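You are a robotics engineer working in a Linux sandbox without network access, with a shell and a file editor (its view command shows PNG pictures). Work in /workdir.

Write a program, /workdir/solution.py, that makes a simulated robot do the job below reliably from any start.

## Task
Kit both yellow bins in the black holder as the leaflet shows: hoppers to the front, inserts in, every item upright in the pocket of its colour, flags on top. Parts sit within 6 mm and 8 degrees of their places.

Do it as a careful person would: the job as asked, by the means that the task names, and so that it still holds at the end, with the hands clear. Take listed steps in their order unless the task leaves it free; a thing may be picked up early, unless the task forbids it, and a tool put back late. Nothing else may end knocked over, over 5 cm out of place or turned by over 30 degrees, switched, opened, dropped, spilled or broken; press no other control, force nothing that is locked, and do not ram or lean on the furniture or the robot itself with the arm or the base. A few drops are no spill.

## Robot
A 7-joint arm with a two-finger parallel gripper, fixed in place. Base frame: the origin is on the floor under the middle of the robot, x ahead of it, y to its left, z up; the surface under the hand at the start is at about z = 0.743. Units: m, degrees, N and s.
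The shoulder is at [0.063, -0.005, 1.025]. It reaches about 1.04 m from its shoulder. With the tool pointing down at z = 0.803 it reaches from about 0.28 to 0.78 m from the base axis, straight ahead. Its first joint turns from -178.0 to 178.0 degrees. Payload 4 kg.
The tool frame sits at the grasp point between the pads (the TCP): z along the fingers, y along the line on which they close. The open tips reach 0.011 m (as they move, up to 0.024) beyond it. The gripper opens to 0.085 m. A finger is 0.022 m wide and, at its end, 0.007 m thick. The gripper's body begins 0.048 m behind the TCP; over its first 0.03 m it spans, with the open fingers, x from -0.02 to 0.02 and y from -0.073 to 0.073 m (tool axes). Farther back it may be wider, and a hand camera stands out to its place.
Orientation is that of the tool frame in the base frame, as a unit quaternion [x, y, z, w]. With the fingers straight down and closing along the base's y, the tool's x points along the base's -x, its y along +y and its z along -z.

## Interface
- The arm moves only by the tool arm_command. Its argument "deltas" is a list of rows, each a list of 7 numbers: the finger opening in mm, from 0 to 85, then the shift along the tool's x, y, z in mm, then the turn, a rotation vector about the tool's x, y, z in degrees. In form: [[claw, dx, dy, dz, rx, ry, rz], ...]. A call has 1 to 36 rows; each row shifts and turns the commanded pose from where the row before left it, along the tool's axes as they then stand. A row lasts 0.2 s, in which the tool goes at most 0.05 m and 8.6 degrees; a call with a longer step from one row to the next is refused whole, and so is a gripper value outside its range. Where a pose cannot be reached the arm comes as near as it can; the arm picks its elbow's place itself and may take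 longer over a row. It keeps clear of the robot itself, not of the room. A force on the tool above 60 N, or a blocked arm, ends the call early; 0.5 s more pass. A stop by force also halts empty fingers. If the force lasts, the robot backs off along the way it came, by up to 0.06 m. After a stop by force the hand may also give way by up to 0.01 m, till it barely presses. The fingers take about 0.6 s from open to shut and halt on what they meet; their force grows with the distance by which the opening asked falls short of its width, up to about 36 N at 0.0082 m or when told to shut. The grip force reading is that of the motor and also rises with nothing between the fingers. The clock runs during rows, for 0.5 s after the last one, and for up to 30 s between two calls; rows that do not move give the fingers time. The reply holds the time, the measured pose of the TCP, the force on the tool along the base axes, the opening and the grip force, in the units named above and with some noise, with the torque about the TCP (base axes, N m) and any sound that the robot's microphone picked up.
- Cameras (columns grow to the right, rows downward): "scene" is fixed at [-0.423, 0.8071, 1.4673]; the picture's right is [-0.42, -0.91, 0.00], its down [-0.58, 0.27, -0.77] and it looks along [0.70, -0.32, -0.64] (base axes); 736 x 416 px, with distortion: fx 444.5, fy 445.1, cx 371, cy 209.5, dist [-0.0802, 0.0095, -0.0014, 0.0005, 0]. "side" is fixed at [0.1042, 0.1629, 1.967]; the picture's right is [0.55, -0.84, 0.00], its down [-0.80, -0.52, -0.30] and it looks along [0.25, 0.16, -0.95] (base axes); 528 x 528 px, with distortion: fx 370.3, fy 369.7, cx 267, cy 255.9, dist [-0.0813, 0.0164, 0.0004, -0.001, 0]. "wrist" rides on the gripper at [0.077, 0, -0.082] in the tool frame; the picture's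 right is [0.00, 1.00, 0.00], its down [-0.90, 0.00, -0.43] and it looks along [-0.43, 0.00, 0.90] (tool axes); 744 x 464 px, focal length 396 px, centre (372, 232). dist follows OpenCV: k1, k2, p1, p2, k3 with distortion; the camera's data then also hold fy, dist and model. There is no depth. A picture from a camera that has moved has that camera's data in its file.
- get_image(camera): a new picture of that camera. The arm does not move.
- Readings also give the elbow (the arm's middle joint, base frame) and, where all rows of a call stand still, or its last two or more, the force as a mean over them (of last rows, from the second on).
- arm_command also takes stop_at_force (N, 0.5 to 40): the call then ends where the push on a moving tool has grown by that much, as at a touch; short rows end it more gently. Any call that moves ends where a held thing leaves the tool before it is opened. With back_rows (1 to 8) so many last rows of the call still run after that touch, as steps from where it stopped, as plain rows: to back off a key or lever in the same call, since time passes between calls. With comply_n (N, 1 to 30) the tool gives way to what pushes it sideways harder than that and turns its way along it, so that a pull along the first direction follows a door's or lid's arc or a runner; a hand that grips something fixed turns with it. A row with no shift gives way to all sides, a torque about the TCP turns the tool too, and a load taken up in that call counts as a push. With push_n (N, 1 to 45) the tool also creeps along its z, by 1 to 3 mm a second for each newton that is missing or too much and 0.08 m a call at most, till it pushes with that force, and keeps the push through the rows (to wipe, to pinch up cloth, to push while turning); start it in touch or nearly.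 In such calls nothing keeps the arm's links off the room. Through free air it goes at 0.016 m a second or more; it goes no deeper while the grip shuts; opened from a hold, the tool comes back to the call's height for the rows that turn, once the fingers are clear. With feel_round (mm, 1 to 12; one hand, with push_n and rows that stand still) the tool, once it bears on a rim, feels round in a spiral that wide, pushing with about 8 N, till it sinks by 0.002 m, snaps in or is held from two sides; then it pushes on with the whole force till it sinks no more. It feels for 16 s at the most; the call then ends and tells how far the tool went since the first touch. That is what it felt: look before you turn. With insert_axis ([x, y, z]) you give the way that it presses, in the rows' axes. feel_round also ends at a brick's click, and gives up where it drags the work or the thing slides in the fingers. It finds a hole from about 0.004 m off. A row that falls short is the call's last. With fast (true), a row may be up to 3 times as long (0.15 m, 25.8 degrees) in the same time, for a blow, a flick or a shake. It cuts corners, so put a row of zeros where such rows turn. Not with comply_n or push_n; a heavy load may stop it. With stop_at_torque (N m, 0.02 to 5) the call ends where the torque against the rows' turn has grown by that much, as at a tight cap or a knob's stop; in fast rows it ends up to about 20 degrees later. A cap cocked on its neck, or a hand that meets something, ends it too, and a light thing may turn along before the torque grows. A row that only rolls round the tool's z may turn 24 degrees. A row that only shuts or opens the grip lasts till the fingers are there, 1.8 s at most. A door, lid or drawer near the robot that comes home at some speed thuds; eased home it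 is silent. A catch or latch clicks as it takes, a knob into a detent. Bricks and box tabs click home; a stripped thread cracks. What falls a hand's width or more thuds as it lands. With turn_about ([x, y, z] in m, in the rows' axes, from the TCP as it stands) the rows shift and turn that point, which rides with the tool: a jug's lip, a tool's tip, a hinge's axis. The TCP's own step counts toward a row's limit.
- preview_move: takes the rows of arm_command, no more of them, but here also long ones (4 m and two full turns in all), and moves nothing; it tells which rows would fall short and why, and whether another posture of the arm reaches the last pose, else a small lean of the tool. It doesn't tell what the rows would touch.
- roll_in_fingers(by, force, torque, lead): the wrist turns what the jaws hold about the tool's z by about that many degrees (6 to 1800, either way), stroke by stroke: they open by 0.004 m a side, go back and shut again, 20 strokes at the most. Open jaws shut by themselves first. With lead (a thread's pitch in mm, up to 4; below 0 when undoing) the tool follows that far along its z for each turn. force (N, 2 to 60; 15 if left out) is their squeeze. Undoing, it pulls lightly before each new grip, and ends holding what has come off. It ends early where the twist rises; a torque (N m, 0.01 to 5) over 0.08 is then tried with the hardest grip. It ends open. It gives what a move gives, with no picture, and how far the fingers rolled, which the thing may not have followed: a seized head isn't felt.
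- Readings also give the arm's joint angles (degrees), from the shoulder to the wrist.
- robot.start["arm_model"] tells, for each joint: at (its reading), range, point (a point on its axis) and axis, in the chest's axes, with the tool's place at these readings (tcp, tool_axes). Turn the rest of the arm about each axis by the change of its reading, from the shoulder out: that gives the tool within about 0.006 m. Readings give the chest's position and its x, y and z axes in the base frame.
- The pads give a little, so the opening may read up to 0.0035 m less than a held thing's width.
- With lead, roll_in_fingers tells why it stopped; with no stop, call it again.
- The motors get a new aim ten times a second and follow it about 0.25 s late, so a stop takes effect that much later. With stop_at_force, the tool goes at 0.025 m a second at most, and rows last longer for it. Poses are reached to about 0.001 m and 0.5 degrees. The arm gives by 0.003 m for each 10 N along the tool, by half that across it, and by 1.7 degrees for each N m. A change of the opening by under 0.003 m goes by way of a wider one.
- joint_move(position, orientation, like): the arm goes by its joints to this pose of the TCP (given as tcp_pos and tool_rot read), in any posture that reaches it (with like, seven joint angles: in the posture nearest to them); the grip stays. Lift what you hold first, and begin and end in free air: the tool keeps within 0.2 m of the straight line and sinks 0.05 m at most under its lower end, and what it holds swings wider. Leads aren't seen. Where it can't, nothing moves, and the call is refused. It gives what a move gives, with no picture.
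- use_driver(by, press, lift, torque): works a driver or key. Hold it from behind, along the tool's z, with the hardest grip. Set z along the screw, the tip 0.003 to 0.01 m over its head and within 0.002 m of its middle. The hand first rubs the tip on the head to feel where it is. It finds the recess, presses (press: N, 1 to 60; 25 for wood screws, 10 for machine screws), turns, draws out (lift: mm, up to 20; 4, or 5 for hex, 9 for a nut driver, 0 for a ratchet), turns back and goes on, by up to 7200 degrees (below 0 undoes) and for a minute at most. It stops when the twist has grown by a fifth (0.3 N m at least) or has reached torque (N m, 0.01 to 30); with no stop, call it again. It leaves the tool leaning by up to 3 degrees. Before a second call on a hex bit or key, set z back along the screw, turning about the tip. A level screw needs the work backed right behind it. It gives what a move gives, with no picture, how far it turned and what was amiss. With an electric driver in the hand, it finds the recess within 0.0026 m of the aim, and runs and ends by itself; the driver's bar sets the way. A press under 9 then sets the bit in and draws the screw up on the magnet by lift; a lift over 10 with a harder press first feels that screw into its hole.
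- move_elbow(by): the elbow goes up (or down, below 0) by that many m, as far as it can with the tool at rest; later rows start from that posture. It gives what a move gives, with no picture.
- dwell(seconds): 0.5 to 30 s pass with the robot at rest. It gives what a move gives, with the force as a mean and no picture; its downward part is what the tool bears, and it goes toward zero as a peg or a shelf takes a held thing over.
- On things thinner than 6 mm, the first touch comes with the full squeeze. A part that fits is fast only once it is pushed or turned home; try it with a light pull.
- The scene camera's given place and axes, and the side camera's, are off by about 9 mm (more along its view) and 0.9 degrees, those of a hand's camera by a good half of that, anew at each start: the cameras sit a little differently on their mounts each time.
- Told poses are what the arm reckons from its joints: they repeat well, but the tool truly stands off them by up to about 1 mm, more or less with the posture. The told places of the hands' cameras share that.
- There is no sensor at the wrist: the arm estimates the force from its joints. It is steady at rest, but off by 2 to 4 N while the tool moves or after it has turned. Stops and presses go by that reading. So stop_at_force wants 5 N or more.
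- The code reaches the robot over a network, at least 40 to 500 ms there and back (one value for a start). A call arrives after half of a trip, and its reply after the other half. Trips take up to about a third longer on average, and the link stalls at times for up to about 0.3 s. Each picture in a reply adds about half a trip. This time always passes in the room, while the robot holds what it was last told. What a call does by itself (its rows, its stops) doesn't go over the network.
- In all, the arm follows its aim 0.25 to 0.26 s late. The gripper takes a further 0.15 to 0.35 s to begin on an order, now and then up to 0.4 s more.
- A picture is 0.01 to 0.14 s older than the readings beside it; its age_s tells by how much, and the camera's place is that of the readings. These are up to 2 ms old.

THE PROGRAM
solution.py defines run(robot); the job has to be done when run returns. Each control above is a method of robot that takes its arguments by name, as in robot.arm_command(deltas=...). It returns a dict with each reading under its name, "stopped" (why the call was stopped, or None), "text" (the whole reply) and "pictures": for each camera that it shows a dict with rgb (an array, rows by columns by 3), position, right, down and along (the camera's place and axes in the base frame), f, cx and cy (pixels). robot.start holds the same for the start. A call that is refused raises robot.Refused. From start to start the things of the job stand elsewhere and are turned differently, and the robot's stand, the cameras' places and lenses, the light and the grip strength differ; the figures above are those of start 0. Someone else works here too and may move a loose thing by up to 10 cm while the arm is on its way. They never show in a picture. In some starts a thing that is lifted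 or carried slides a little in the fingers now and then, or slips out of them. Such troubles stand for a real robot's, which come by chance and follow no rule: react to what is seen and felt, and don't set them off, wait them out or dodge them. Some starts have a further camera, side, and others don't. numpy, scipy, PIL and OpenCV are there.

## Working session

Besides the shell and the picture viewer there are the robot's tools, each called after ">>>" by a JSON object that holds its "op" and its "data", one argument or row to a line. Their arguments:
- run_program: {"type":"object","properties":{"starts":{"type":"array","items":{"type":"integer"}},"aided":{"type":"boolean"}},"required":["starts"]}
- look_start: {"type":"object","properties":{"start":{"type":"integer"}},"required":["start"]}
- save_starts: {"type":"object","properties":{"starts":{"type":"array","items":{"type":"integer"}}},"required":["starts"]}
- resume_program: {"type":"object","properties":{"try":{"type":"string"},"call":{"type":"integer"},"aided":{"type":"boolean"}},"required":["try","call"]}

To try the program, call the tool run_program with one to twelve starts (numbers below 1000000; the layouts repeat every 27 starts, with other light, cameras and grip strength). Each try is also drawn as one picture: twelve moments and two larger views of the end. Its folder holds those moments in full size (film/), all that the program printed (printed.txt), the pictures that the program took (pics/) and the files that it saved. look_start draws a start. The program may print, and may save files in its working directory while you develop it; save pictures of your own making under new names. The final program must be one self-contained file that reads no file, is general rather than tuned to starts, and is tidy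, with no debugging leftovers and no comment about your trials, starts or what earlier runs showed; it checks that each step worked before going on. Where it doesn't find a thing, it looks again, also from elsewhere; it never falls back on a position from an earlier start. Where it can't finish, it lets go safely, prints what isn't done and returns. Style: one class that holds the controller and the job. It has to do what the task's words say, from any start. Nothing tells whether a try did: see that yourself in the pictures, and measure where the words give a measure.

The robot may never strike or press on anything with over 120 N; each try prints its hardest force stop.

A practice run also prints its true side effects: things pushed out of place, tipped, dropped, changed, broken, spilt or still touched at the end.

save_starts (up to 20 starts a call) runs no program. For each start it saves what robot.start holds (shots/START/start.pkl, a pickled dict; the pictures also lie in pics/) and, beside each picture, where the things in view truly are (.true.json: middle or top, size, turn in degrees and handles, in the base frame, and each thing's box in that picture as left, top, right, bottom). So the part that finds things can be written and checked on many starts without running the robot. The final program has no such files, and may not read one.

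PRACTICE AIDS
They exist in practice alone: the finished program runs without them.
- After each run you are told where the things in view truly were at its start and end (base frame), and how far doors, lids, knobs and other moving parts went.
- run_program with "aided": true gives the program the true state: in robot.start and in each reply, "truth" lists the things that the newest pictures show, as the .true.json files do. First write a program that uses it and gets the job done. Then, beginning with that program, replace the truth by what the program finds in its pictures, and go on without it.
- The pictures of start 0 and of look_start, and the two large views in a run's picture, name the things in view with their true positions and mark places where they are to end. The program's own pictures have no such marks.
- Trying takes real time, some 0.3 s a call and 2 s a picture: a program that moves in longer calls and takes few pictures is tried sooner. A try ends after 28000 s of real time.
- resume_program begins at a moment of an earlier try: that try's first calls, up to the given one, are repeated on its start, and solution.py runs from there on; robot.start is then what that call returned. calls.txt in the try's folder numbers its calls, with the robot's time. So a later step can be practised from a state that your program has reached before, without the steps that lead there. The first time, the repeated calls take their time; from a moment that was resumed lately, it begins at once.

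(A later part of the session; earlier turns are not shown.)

>>> {"op": "run_program", "data": {
  "starts": [0,11,1,2,3,4],
  "aided": true
}}

```text
start 0: the program ran to its end; ended at 976 s after 443 calls; force stops 0; side effects: none; picture: runs/013_start0/film.png
truly, at the start (base frame, m): pocket insert middle [0.238, 0.609, 0.802], turned 45.0 degrees; kit bin middle [0.047, 0.734, 0.803], turned -57.0 degrees; chain spray can middle [0.242, 0.449, 0.804], turned 40.0 degrees; grease cartridge middle [0.517, 0.137, 0.806], turned -124.0 degrees; threadlocker bottle middle [0.647, -0.013, 0.801], turned -17.0 degrees; oil bottle middle [0.157, 0.454, 0.801], turned -65.0 degrees; sensor carton middle [0.667, 0.036, 0.799], turned 137.0 degrees; fuse carton middle [0.382, 0.753, 0.799], turned -31.0 degrees; kit flag middle [0.349, 0.646, 0.767], turned -45.0 degrees; pocket insert middle [0.697, 0.172, 0.802], turned 47.0 degrees; kit bin middle [0.873, 0.032, 0.803], turned -55.0 degrees; safety pin carton middle [0.7, -0.122, 0.799], turned -104.0 degrees; shim carton middle [0.204, 0.505, 0.799], turned -48.0 degrees; floor anchor middle [0.486, 0.085, 0.811], turned -48.0 degrees; floor anchor middle [0.527, 0.041, 0.811], turned -45.0 degrees; resin cartridge middle [0.179, 0.366, 0.806], turned -41.0 degrees
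truly, at the end (base frame, m): pocket insert middle [0.355, 0.408, 0.812], turned -45.0 degrees; kit bin middle [0.346, 0.398, 0.809], turned 135.0 degrees; chain spray can middle [0.382, 0.475, 0.818], turned 42.0 degrees; grease cartridge middle [0.422, 0.435, 0.82], turned -81.0 degrees; threadlocker bottle middle [0.329, 0.434, 0.815], turned 91.0 degrees; oil bottle middle [0.381, 0.381, 0.815], turned 0.0 degrees; sensor carton middle [0.288, 0.382, 0.813], turned -45.0 degrees; fuse carton middle [0.328, 0.341, 0.813], turned 135.0 degrees; kit flag middle [0.319, 0.375, 0.801], turned -46.0 degrees; pocket insert middle [0.474, 0.284, 0.812], turned -45.0 degrees; kit bin middle [0.467, 0.275, 0.809], turned 135.0 degrees; safety pin carton middle [0.501, 0.35, 0.813], turned 136.0 degrees; shim carton middle [0.539, 0.312, 0.813], turned 136.0 degrees; floor anchor middle [0.447, 0.31, 0.819], turned -111.0 degrees; floor anchor middle [0.5, 0.258, 0.819], turned -90.0 degrees; resin cartridge middle [0.407, 0.257, 0.82], turned -95.0 degrees
teal bottle: slipped out of the fingers
brown carton: slipped out of the fingers
brown carton: slipped out of the fingers
red flag: not seen in its place
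Not done: []

start 11: the program ran to its end; ended at 220 s after 93 calls; force stops 0; side effects: kit bin is still touched; picture: runs/013_start11/film.png
truly, at the start (base frame, m): pocket insert middle [0.303, 0.501, 0.802], turned 48.0 degrees; kit bin middle [0.116, 0.611, 0.803], turned 130.0 degrees; chain spray can middle [0.58, 0.586, 0.804], turned -87.0 degrees; grease cartridge middle [0.513, 0.022, 0.806], turned 160.0 degrees; threadlocker bottle middle [0.68, -0.111, 0.801], turned -29.0 degrees; oil bottle middle [0.275, 0.381, 0.801], turned -78.0 degrees; sensor carton middle [0.688, 0.027, 0.799], turned -20.0 degrees; fuse carton middle [0.349, 0.698, 0.799], turned -55.0 degrees; kit flag middle [0.497, 0.526, 0.767], turned -35.0 degrees; pocket insert middle [0.774, 0.082, 0.802], turned 47.0 degrees; kit bin middle [1.002, -0.054, 0.803], turned 120.0 degrees; safety pin carton middle [0.761, -0.105, 0.799], turned -65.0 degrees; shim carton middle [0.564, 0.472, 0.799], turned 84.0 degrees; floor anchor middle [0.616, -0.009, 0.811], turned -47.0 degrees; floor anchor middle [0.658, -0.052, 0.811], turned -44.0 degrees; resin cartridge middle [0.199, 0.412, 0.806], turned 74.0 degrees
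truly, at the end (base frame, m): pocket insert middle [0.303, 0.501, 0.802], turned 48.0 degrees; kit bin middle [0.453, 0.29, 0.809], turned 135.0 degrees; chain spray can middle [0.58, 0.586, 0.804], turned -87.0 degrees; grease cartridge middle [0.513, 0.022, 0.806], turned 160.0 degrees; threadlocker bottle middle [0.68, -0.111, 0.801], turned -29.0 degrees; oil bottle middle [0.275, 0.381, 0.801], turned -78.0 degrees; sensor carton middle [0.688, 0.027, 0.799], turned -20.0 degrees; fuse carton middle [0.349, 0.698, 0.799], turned -55.0 degrees; kit flag middle [0.497, 0.526, 0.767], turned -35.0 degrees; pocket insert middle [0.774, 0.082, 0.802], turned 47.0 degrees; kit bin middle [0.244, 0.544, 0.972], turned 129.0 degrees; safety pin carton middle [0.761, -0.105, 0.799], turned -65.0 degrees; shim carton middle [0.564, 0.472, 0.799], turned 84.0 degrees; floor anchor middle [0.616, -0.009, 0.811], turned -47.0 degrees; floor anchor middle [0.658, -0.052, 0.811], turned -44.0 degrees; resin cartridge middle [0.199, 0.412, 0.806], turned 74.0 degrees
yellow bin: not where it was
yellow bin: the arm has no free way there
CRASH RuntimeError('the arm has no free way there')

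start 1: the program ran to its end; ended at 550 s after 220 calls; force stops 0; side effects: none; picture: runs/013_start1/film.png
truly, at the start (base frame, m): pocket insert middle [0.547, 0.196, 0.802], turned -3.0 degrees; kit bin middle [0.564, 0.456, 0.803], turned 85.0 degrees; chain spray can middle [0.437, 0.118, 0.804], turned -158.0 degrees; grease cartridge middle [0.435, -0.331, 0.806], turned -110.0 degrees; threadlocker bottle middle [0.414, -0.461, 0.801], turned -87.0 degrees; oil bottle middle [0.368, 0.19, 0.801], turned -89.0 degrees; sensor carton middle [0.657, -0.259, 0.799], turned 31.0 degrees; fuse carton middle [0.442, 0.203, 0.799], turned -144.0 degrees; kit flag middle [0.673, 0.169, 0.767], turned -117.0 degrees; pocket insert middle [0.539, -0.428, 0.802], turned -3.0 degrees; kit bin middle [0.489, -0.671, 0.803], turned 98.0 degrees; safety pin carton middle [0.382, -0.516, 0.799], turned -75.0 degrees; shim carton middle [0.361, 0.241, 0.799], turned 143.0 degrees; floor anchor middle [0.373, -0.321, 0.811], turned -99.0 degrees; floor anchor middle [0.365, -0.381, 0.811], turned -96.0 degrees; resin cartridge middle [0.359, 0.137, 0.806], turned 15.0 degrees
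truly, at the end (base frame, m): pocket insert middle [0.487, -0.014, 0.812], turned -90.0 degrees; kit bin middle [0.475, -0.014, 0.809], turned 90.0 degrees; chain spray can middle [0.437, 0.118, 0.804], turned -158.0 degrees; grease cartridge middle [0.435, -0.331, 0.806], turned -110.0 degrees; threadlocker bottle middle [0.414, -0.461, 0.801], turned -87.0 degrees; oil bottle middle [0.368, 0.19, 0.801], turned -89.0 degrees; sensor carton middle [0.657, -0.259, 0.799], turned 31.0 degrees; fuse carton middle [0.442, 0.203, 0.799], turned -144.0 degrees; kit flag middle [0.673, 0.169, 0.767], turned -117.0 degrees; pocket insert middle [0.537, -0.421, 0.802], turned -1.0 degrees; kit bin middle [0.472, -0.564, 0.824], turned 91.0 degrees; safety pin carton middle [0.366, -0.449, 0.782], turned -81.0 degrees; shim carton middle [0.361, 0.241, 0.799], turned 143.0 degrees; floor anchor middle [0.373, -0.32, 0.811], turned -99.0 degrees; floor anchor middle [0.365, -0.379, 0.811], turned -96.0 degrees; resin cartridge middle [0.359, 0.137, 0.806], turned 15.0 degrees
yellow bin: slipped out of the fingers
yellow bin: not to be seen
yellow bin: not to be seen
yellow bin: not to be seen
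CRASH ValueError('matmul: Input operand 0 does not have enough dimensions (has 0, gufunc core with signature (n?,k),(k,m?)->(n?,m?) requires 1)')

start 2: the program ran to its end; ended at 899 s after 441 calls; force stops 0; side effects: none; picture: runs/013_start2/film.png
truly, at the start (base frame, m): pocket insert middle [0.309, 0.467, 0.802], turned 45.0 degrees; kit bin middle [0.097, 0.611, 0.803], turned 122.0 degrees; chain spray can middle [0.64, 0.385, 0.804], turned -109.0 degrees; grease cartridge middle [0.577, 0.314, 0.806], turned 100.0 degrees; threadlocker bottle middle [0.663, -0.143, 0.801], turned -60.0 degrees; oil bottle middle [0.197, 0.331, 0.801], turned -44.0 degrees; sensor carton middle [0.629, -0.004, 0.799], turned -48.0 degrees; fuse carton middle [0.301, 0.31, 0.799], turned -170.0 degrees; kit flag middle [0.447, 0.561, 0.767], turned -23.0 degrees; pocket insert middle [0.736, 0.028, 0.802], turned 40.0 degrees; kit bin middle [0.878, -0.171, 0.803], turned 151.0 degrees; safety pin carton middle [0.718, -0.129, 0.799], turned -43.0 degrees; shim carton middle [0.264, 0.377, 0.799], turned 54.0 degrees; floor anchor middle [0.563, -0.038, 0.811], turned -54.0 degrees; floor anchor middle [0.599, -0.085, 0.811], turned -51.0 degrees; resin cartridge middle [0.233, 0.252, 0.806], turned 10.0 degrees
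truly, at the end (base frame, m): pocket insert middle [0.427, 0.267, 0.812], turned -45.0 degrees; kit bin middle [0.418, 0.257, 0.809], turned 135.0 degrees; chain spray can middle [0.453, 0.333, 0.818], turned 175.0 degrees; grease cartridge middle [0.494, 0.294, 0.82], turned 37.0 degrees; threadlocker bottle middle [0.401, 0.293, 0.815], turned -95.0 degrees; oil bottle middle [0.452, 0.24, 0.815], turned -152.0 degrees; sensor carton middle [0.361, 0.24, 0.813], turned -45.0 degrees; fuse carton middle [0.4, 0.202, 0.813], turned 135.0 degrees; kit flag middle [0.391, 0.234, 0.801], turned -45.0 degrees; pocket insert middle [0.885, -0.161, 0.806], turned -29.0 degrees; kit bin middle [0.878, -0.171, 0.803], turned 151.0 degrees; safety pin carton middle [0.893, -0.091, 0.807], turned -29.0 degrees; shim carton middle [0.308, 0.468, 0.799], turned 60.0 degrees; floor anchor middle [0.852, -0.143, 0.813], turned -103.0 degrees; floor anchor middle [0.918, -0.18, 0.813], turned 29.0 degrees; resin cartridge middle [0.829, -0.205, 0.814], turned 56.0 degrees
yellow bin: slipped out of the fingers
yellow bin: no way to take it
red flag: not seen in its place
Not done: ['yellow bin', 'teal bottle', 'pink carton']

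start 3: the program ran to its end; ended at 1153 s after 512 calls; force stops 0; side effects: none; picture: runs/013_start3/film.png
truly, at the start (base frame, m): pocket insert middle [0.238, 0.609, 0.802], turned 45.0 degrees; kit bin middle [0.103, 0.789, 0.803], turned 126.0 degrees; chain spray can middle [0.215, 0.49, 0.804], turned 51.0 degrees; grease cartridge middle [0.487, 0.134, 0.806], turned -118.0 degrees; threadlocker bottle middle [0.569, -0.013, 0.801], turned -38.0 degrees; oil bottle middle [0.15, 0.478, 0.801], turned -67.0 degrees; sensor carton middle [0.625, 0.386, 0.799], turned 0.0 degrees; fuse carton middle [0.245, 0.294, 0.799], turned 145.0 degrees; kit flag middle [0.368, 0.69, 0.767], turned -65.0 degrees; pocket insert middle [0.673, 0.163, 0.802], turned 41.0 degrees; kit bin middle [0.865, 0.02, 0.803], turned 136.0 degrees; safety pin carton middle [0.665, -0.025, 0.799], turned -62.0 degrees; shim carton middle [0.056, 0.504, 0.799], turned -6.0 degrees; floor anchor middle [0.563, 0.105, 0.811], turned -38.0 degrees; floor anchor middle [0.611, 0.069, 0.811], turned -35.0 degrees; resin cartridge middle [0.188, 0.421, 0.806], turned 117.0 degrees
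truly, at the end (base frame, m): pocket insert middle [0.356, 0.408, 0.812], turned -45.0 degrees; kit bin middle [0.347, 0.399, 0.809], turned 135.0 degrees; chain spray can middle [0.384, 0.475, 0.818], turned 113.0 degrees; grease cartridge middle [0.423, 0.434, 0.82], turned 48.0 degrees; threadlocker bottle middle [0.331, 0.434, 0.815], turned 95.0 degrees; oil bottle middle [0.383, 0.381, 0.815], turned 19.0 degrees; sensor carton middle [0.289, 0.382, 0.813], turned 135.0 degrees; fuse carton middle [0.328, 0.342, 0.813], turned 136.0 degrees; kit flag middle [0.335, 0.384, 0.787], turned -45.0 degrees; pocket insert middle [0.477, 0.283, 0.812], turned -45.0 degrees; kit bin middle [0.469, 0.275, 0.809], turned 135.0 degrees; safety pin carton middle [0.504, 0.349, 0.813], turned -45.0 degrees; shim carton middle [0.544, 0.31, 0.813], turned 135.0 degrees; floor anchor middle [0.451, 0.309, 0.819], turned -95.0 degrees; floor anchor middle [0.503, 0.256, 0.819], turned -90.0 degrees; resin cartridge middle [0.411, 0.256, 0.82], turned -37.0 degrees
black carton: not where it was
black carton: not to be seen
black carton: not to be seen
red flag: not seen in its place
Not done: []

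start 4: the program ran to its end; ended at 5 s after 14 calls; force stops 0; side effects: none; picture: runs/013_start4/film.png
truly, at the start (base frame, m): pocket insert middle [0.167, 0.609, 0.802], turned 45.0 degrees; kit bin middle [-0.016, 0.736, 0.803], turned 127.0 degrees; chain spray can middle [0.149, 0.468, 0.804], turned 165.0 degrees; grease cartridge middle [0.615, 0.37, 0.806], turned -68.0 degrees; threadlocker bottle middle [0.494, 0.01, 0.801], turned -51.0 degrees; oil bottle middle [0.018, 0.495, 0.801], turned -36.0 degrees; sensor carton middle [0.504, 0.112, 0.799], turned -30.0 degrees; fuse carton middle [0.39, 0.497, 0.799], turned -39.0 degrees; kit flag middle [0.297, 0.688, 0.767], turned -45.0 degrees; pocket insert middle [0.634, 0.156, 0.802], turned 52.0 degrees; kit bin middle [0.755, -0.037, 0.803], turned 147.0 degrees; safety pin carton middle [0.616, 0.028, 0.799], turned -60.0 degrees; shim carton middle [0.088, 0.535, 0.799], turned -18.0 degrees; floor anchor middle [0.411, 0.104, 0.811], turned -55.0 degrees; floor anchor middle [0.447, 0.056, 0.811], turned -52.0 degrees; resin cartridge middle [0.112, 0.354, 0.806], turned -118.0 degrees
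truly, at the end (base frame, m): pocket insert middle [0.167, 0.609, 0.802], turned 45.0 degrees; kit bin middle [-0.016, 0.736, 0.803], turned 127.0 degrees; chain spray can middle [0.149, 0.468, 0.804], turned 165.0 degrees; grease cartridge middle [0.615, 0.37, 0.806], turned -68.0 degrees; threadlocker bottle middle [0.494, 0.01, 0.801], turned -51.0 degrees; oil bottle middle [0.018, 0.495, 0.801], turned -36.0 degrees; sensor carton middle [0.504, 0.112, 0.799], turned -30.0 degrees; fuse carton middle [0.39, 0.497, 0.799], turned -39.0 degrees; kit flag middle [0.297, 0.688, 0.767], turned -45.0 degrees; pocket insert middle [0.634, 0.156, 0.802], turned 52.0 degrees; kit bin middle [0.755, -0.037, 0.803], turned 147.0 degrees; safety pin carton middle [0.616, 0.028, 0.799], turned -60.0 degrees; shim carton middle [0.088, 0.535, 0.799], turned -18.0 degrees; floor anchor middle [0.411, 0.104, 0.811], turned -55.0 degrees; floor anchor middle [0.447, 0.056, 0.811], turned -52.0 degrees; resin cartridge middle [0.112, 0.354, 0.806], turned -118.0 degrees
CRASH RuntimeError('the arm has no free way there')
```

```bash
cd /workdir/runs; grep -E "END|SURVEY|SLIP|SOUND" 013_*/log.txt | cut -c5-250
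```

```text
start0/log.txt:#20 t56.4 SURVEY [-0.38 -3.97 -2.71  0.31  0.06  0.14] 740.6 missing [] real 76
start0/log.txt:#124 t311.5 SLIP teal bottle stopped in row 6: the held thing left the tool; the commanded pose is now the measured one tool [157. 454. 904.] []
start0/log.txt:#333 t752.7 SLIP brown carton the held thing left the tool; the commanded pose is now the measured one tool [ 698.  -17. 1020.] []
start0/log.txt:#352 t793.3 SLIP brown carton the held thing left the tool; the commanded pose is now the measured one tool [ 612.  227. 1020.] []
start0/log.txt:#443 t975.3 END real 708
start1/log.txt:#22 t59.5 SURVEY [-2.19 -4.29  4.77  0.13 -0.06 -0.33] 740.4 missing [] real 69
start1/log.txt:#51 t141.2 SLIP yellow bin stopped in row 6: the held thing left the tool; the commanded pose is now the measured one tool [ 462. -572. 1026.] [('kit bin', [0.472, -0.564, 0.824], 22), ('safety pin carton', [0.366, -0.449, 0.782], 
start1/log.txt:#220 t549.4 END real 349
start11/log.txt:#41 t114.4 SURVEY [ 2.21 -0.67 -1.37 -0.17 -0.15 -0.13] 740.2 missing ['white cartridge'] real 105
start11/log.txt:#93 t218.3 END real 169
start2/log.txt:#31 t89.8 SURVEY [ 1.67  2.88  7.43 -0.32 -0.46 -0.18] 740.0 missing [] real 91
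start2/log.txt:#41 t117.0 SLIP yellow bin stopped in row 6: the held thing left the tool; the commanded pose is now the measured one tool [130. 556. 910.] []
start2/log.txt:#441 t898.3 END real 653
start3/log.txt:#30 t91.1 SURVEY [-1.02  0.12  1.5  -0.24  0.18  0.17] 740.5 missing [] real 83
start3/log.txt:#512 t1152.4 END real 754
start4/log.txt:    super().survey();s.log('SURVEY',to_step(s.correction['wrist']).round(2),round(s.table,1),'missing',[t.name for t in s.things if t.pose is None],'real',round(time.time()-s.t0));s.dump('survey')
start4/log.txt:#14 t3.9 END real 3
```

```bash
cd /workdir/dev; cat build.sh; cat p1_head.py
```

```text
#!/bin/bash
cd /workdir/dev
if [ -n "$1" ]; then cat p1_head.py p2_motion.py p3_vision.py p4_job.py devlib.py "$1" > ../solution.py; else cat p1_head.py p2_motion.py p3_vision.py p4_job.py > ../solution.py; fi
python3 -m py_compile ../solution.py
"""Kits two bins in their holder as the leaflet shows: bins, inserts, items, flags.

Every thing is modelled as a few coloured convex solids. The same models serve to find things in
the wrist camera's pictures, to measure how they sit in the hand and to plan free moves.
Lengths are in mm, angles in degrees, poses are 4 x 4 matrices in the base frame. A thing's own
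frame lies under its foot, with x to the right and y to the back as it stands in the finished kit.
"""
from itertools import product
from types import SimpleNamespace

import cv2
import numpy as np
from scipy.ndimage import maximum_filter
from scipy.spatial import ConvexHull, cKDTree
from scipy.spatial.transform import Rotation

inv, norm = np.linalg.inv, np.linalg.norm
Trouble = RuntimeError

# The leaflet. For each kit: its bay's x, its insert, its flag and its items with their pockets.
KITS = (
    (-86, "white", "red", (
        ("bottle", "purple", -37, 0), ("bottle", "teal", 37, 0),
        ("cartridge", "red", 28, 66), ("can", "blue", -28, 66),
        ("carton", "green", -28, -66), ("carton", "black", 28, -66))),
    (86, "blue", "green", (
        ("anchor", "steel", -37, 0), ("anchor", "steel", 37, 0),
        ("cartridge", "white", -28, -66), ("can", "orange", 28, -66),
        ("carton", "brown", -28, 66), ("carton", "pink", 28, 66))),
)
RADIUS = {"can": 20, "cartridge": 17.5, "bottle": 13, "anchor": 6}
BAY_FLOOR, BIN_FLOOR, POCKET_FLOOR, RACK_FLOOR = 6, 3.6, 4.5, 6
INSERT_TOP, POST_TOP, FLAG_TAB = 30, 125, 20

# How things are held: the length of pad in use, and the places (x, y, the tips' height, yaw, width).
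HOLDS = {
    "bin": (24, [(x, y, 95, 90, 11) for x in (-65.5, 65.5) for y in range(-114, 91, 34)]
            + [(x, 115.3, 95, 0, 14.5) for x in (-35, 0, 35)]),
    "insert": (18, [(0, 0, 92, 0, 22), (0, 0, 92, 90, 18)]), "carton": (18, [(0, 0, 88, 0, 28), (0, 0, 88, 90, 40)]),
    "can": (18, [(0, 0, 95, 0, 39)]), "cartridge": (15, [(0, 0, 88, 0, 35)]), "bottle": (10, [(0, 0, 89, 0, 16)]),
    "anchor": (10, [(0, 0, 115.5, 0, 12)]), "flag": (10, [(0, 0, 26, 0, 6), (0, 0, 30, 90, 44)]),
}

# Hue, its tolerance, least and greatest saturation.
COLOURS = {
    "yellow": (52, 11, .42, 1), "orange": (17, 8, .6, 1), "red": (2, 10, .5, 1),
    "brown": (28, 7, .42, .8), "wood": (33, 7, .36, .75), "pink": (338, 14, .3, .75),
    "purple": (277, 22, .3, 1), "blue": (220, 15, .35, 1), "teal": (177, 17, .35, 1),
    "green": (128, 28, .33, 1),
}

# Rounds of places to look at, in the holder's frame: x, y, and the tool's yaw and tilt.
STATIONS = (
    ((-480, 30, 0, 25), (-170, -20, 0, 25), (170, -20, 0, 25), (480, 30, 0, 25),
     (300, 120, -90, 25), (0, 80, -90, 10), (0, 330, 0, 60), (0, 80, 90, 10), (-300, 120, 90, 25)),
    ((-420, -60, 40, 10), (-200, -130, 0, 0), (0, -130, 0, 0), (200, -130, 0, 0), (420, -60, -40, 10)),
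    ((450, 200, 0, 40), (220, 200, 0, 40), (0, 160, 0, 40), (-220, 200, 0, 40), (-450, 200, 0, 40)),
)

# The arm and the hand.
UPPER_ARM, FOREARM, WRIST_TO_TCP = 420.8, 314.3, 309.5
DRAWN_IN = (5, 0, 78, 0, 85)
OPEN = 85.0
SAG = .025
PASSING_HEIGHT, LIFT = 165, 50
CAMERA_TILT = 25.476
CAMERA_AT = (76.9, 0, -81.7)
FREE, FIXED = 1e3, 1e-4


def shift(x=0.0, y=0.0, z=0.0):
    pose = np.eye(4)
    pose[:3, 3] = x, y, z
    return pose


def turn(x=0.0, y=0.0, z=0.0):
    """The turn by a rotation vector."""
    pose = np.eye(4)
    pose[:3, :3] = cv2.Rodrigues(np.radians([x, y, z]))[0]
    return pose


def to_pose(step):
    return shift(*step[:3]) @ turn(*step[3:])


def to_step(pose):
    return np.r_[pose[:3, 3], Rotation.from_matrix(pose[:3, :3]).as_rotvec(degrees=True)]


def apply(pose, points):
    return np.asarray(points) @ pose[:3, :3].T + pose[:3, 3]


def wrap(angle):
    return (angle + 180) % 360 - 180


def bearing(vector):
    return np.degrees(np.arctan2(vector[1], vector[0]))


def lean(pose):
    """The angle between a frame's z and the vertical."""
    return np.degrees(np.arccos(np.clip(pose[2, 2], -1, 1)))


def downward(yaw, tilt=0.0):
    """The tool pointing down, its camera on the side `yaw`, the fingers swung by `tilt` that way."""
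    return turn(z=yaw) @ turn(y=-tilt) @ turn(x=180)


def ramp(value, zero, one):
    return np.clip((value - zero) / (one - zero), 0, 1)


def solid(colour, points):
    """The convex hull of some points, with its face planes and with points along its edges."""
    points = np.array(list(points), float)
    hull = ConvexHull(points)
    edges = {tuple(sorted(np.delete(face, k))) for i, face in enumerate(hull.simplices) for k in range(3)
             if hull.equations[i, :3] @ hull.equations[hull.neighbors[i, k], :3] < .9999}
    wire = np.vstack([np.linspace(points[a], points[b], int(norm(points[a] - points[b]) / 5) + 2)
                      for a, b in edges])
    centre = (points.min(0) + points.max(0)) / 2
    return SimpleNamespace(
        colour=colour, points=points[hull.vertices], wire=np.unique(wire.round(1), axis=0),
        planes=np.unique(hull.equations.round(5), axis=0),
        centre=centre, radius=norm(points - centre, axis=1).max())


def box(colour, xs, ys, zs):
    return solid(colour, product(xs, ys, zs))


def prism(colour, xs, outline):
    return solid(colour, ((x, y, z) for x in xs for y, z in outline))


def lathe(colour, profile, x=0, y=0, sides=24):
    angles = np.linspace(0, 2 * np.pi, sides, endpoint=False)
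    return solid(colour, ((x + r * np.cos(a), y + r * np.sin(a), z) for r, z in profile for a in angles))


def finger_reach(gap):
    """How far the finger tips stand beyond the TCP at this opening."""
    return 11 + .92 * (np.sqrt(57.1 ** 2 - (gap / 2 - 4.9) ** 2) - 43)


def hand_solids(gap):
    """The two pads, then the rest of the fingers, the gripper's body, the wrist and the camera."""
    tip, half = finger_reach(gap), gap / 2
    pad = [(s * x, z) for s in (-1, 1) for x, z in ((11, -38), (11, -6), (10.2, -3), (8, -.8), (5, 0))]
    solids = [solid("black", ((x, s * (half + y), tip + z) for x, z in pad for y in (0, 7.4))) for s in (-1, 1)]
    for s in (-1, 1):
        back = ((7, -4), (12, -6), (14, -37), (7, -37))
        joint = ((0, -38), (14, -36), (31, -48), (31, -58), (0, -52))
        solids.append(prism("black", (-8, 8), [(s * (half + y), tip + z) for y, z in back]))
        solids.append(prism("black", (-14, 14), [(s * (half + y), tip + z) for y, z in joint]))
        solids.append(prism("black", (-20, 20), [(s * (half + 2), tip - 41), (s * (half + 14), tip - 41),
                                                 (s * (half + 31), tip - 58), (s * 66, -80), (s * 8, -80)]))
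    return solids + [
        box("black", (-20, 20), (-40, 40), (-80, -48)), box("black", (-38, 38), (-66, 66), (-105, -78)),
        lathe("black", ((50, -320), (50, -100)), sides=12), box("black", (30, 102), (-48, 48), (-135, -84))]


def shape(kind, colour):
    """The solids of a thing."""
    if kind == "can":
        return [lathe(colour, ((18.5, 0), (19.8, 1), (19.8, 92), (19.4, 122.5), (18.2, 126), (15, 128)))]
    if kind == "cartridge":
        return [lathe(colour, ((16.5, 0), (17.4, 1), (17.4, 111), (15, 115), (8, 118))), lathe("black", ((7.7, 118), (7.7, 133)))]
    if kind == "bottle":
        return [lathe(colour, ((11.5, 0), (12.7, 1.5), (12.7, 80), (8, 87.5))), lathe("white", ((8, 87.5), (8, 103.7), (4, 106.5))),
                lathe("white", ((4.2, 106.5), (3.1, 122)), sides=12)]
    if kind == "anchor":
        return [lathe(colour, ((5, 0), (5.9, 1.5), (5.9, 129), (5.2, 130))), lathe(colour, ((12, 100), (12, 102.5))),
                lathe(colour, ((10.2, 102.5), (10.2, 113)), sides=12)]
    if kind == "carton":
        return [box(colour, (-20, 20), (-14, 14), (0, 118))]
    if kind == "flag":
        return [box(colour, (-22, 22), (-3, 3), (FLAG_TAB, 42)), box(colour, (-5, 5), (-3, 3), (0, FLAG_TAB))]
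    if kind == "flag rack":
        return [box(colour, (-70, 70), (-25, 25), (0, 22))]
    if kind == "anchor rack":
        return [box(colour, (-50, 50), (-20, 20), (0, 40))]
    if kind == "holder":
        return [box(colour, (-169.5, 169.5), (-134.5, 126.5), (0, 18))]
    if kind == "insert":
        ring = (INSERT_TOP, INSERT_TOP + .3)
        pockets = next(kit[3] for kit in KITS if kit[1] == colour)
        return [box(colour, (-57, 57), (-102, 102), (0, INSERT_TOP)),
                box(colour, (-9, 9), (-11, 11), (INSERT_TOP, POST_TOP))] + [
            box("pale " + paint, (x - 26.75, x + 26.75), (y - 20.75, y + 20.75), ring) if item == "carton" else
            lathe("white" if paint in ("steel", "white") else "pale " + paint, [(RADIUS[item] + 6.75, z) for z in ring], x, y, 32)
            for item, paint, x, y in pockets]
    if kind == "bin":
        wall = ((-104.5, 0), (-139.5, 25), (-145.8, 69), (-130.5, 120), (109, 120), (107.5, 0))
        solids = [box(colour, (-66.7, 66.7), (-104.5, 107.5), (0, BIN_FLOOR)),
                  box("inner " + colour, (-59.5, 59.5), (-104.5, 104.4), (BIN_FLOOR, BIN_FLOOR + .4)),
                  box(colour, (-71, 71), (108.5, 122.8), (115, 126.4))]
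        solids += [prism(colour, (-63, 63), outline) for outline in (
            ((104.4, 0), (107.5, 0), (109, 120), (106, 120)),
            ((-104.5, 0), (-139.5, 25), (-137, 27), (-104.5, BIN_FLOOR)),
            ((-139.5, 25), (-145.8, 69), (-142.5, 69), (-137, 27)))]
        for s in (-1, 1):
            solids += [prism(colour, (s * 59.6, s * 64), wall), box(colour, (s * 64, s * 71), (-131, 122.8), (115, 126.4))]
        return solids
    sheet = (("white", 0, ((-210, 0), (210, 0), (210, 300), (-210, 300))),
             ("black", .5, ((-176, 237), (-106, 215), (-126, 167), (-197, 189))),
             ("yellow", .5, ((-74, 233), (-8, 212), (-9, 196), (-27, 155), (-93, 175), (-94, 188))))
    return [solid(paint, apply(shift(z=4) @ turn(x=-30), [(x, y, z) for x, z in outline for y in (-front, 1)]))
            for paint, front, outline in sheet]


def model(kind, colour, solids=None, pose=None):
    """A thing; its pose is None for as long as it isn't known."""
    solids = solids or shape(kind, colour)
    wire = np.vstack([part.wire for part in solids])
    return SimpleNamespace(kind=kind, colour=colour, name=f"{colour} {kind}", solids=solids, wire=wire,
                           low=wire.min(0), high=wire.max(0), pose=pose)


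def posed(thing, pose):
    return SimpleNamespace(**{**vars(thing), "pose": pose})


def middle(thing):
    return apply(thing.pose, (thing.low + thing.high) / 2)


def best_of(options):
    return max(filter(None, options), key=lambda option: option.merit, default=None)
```

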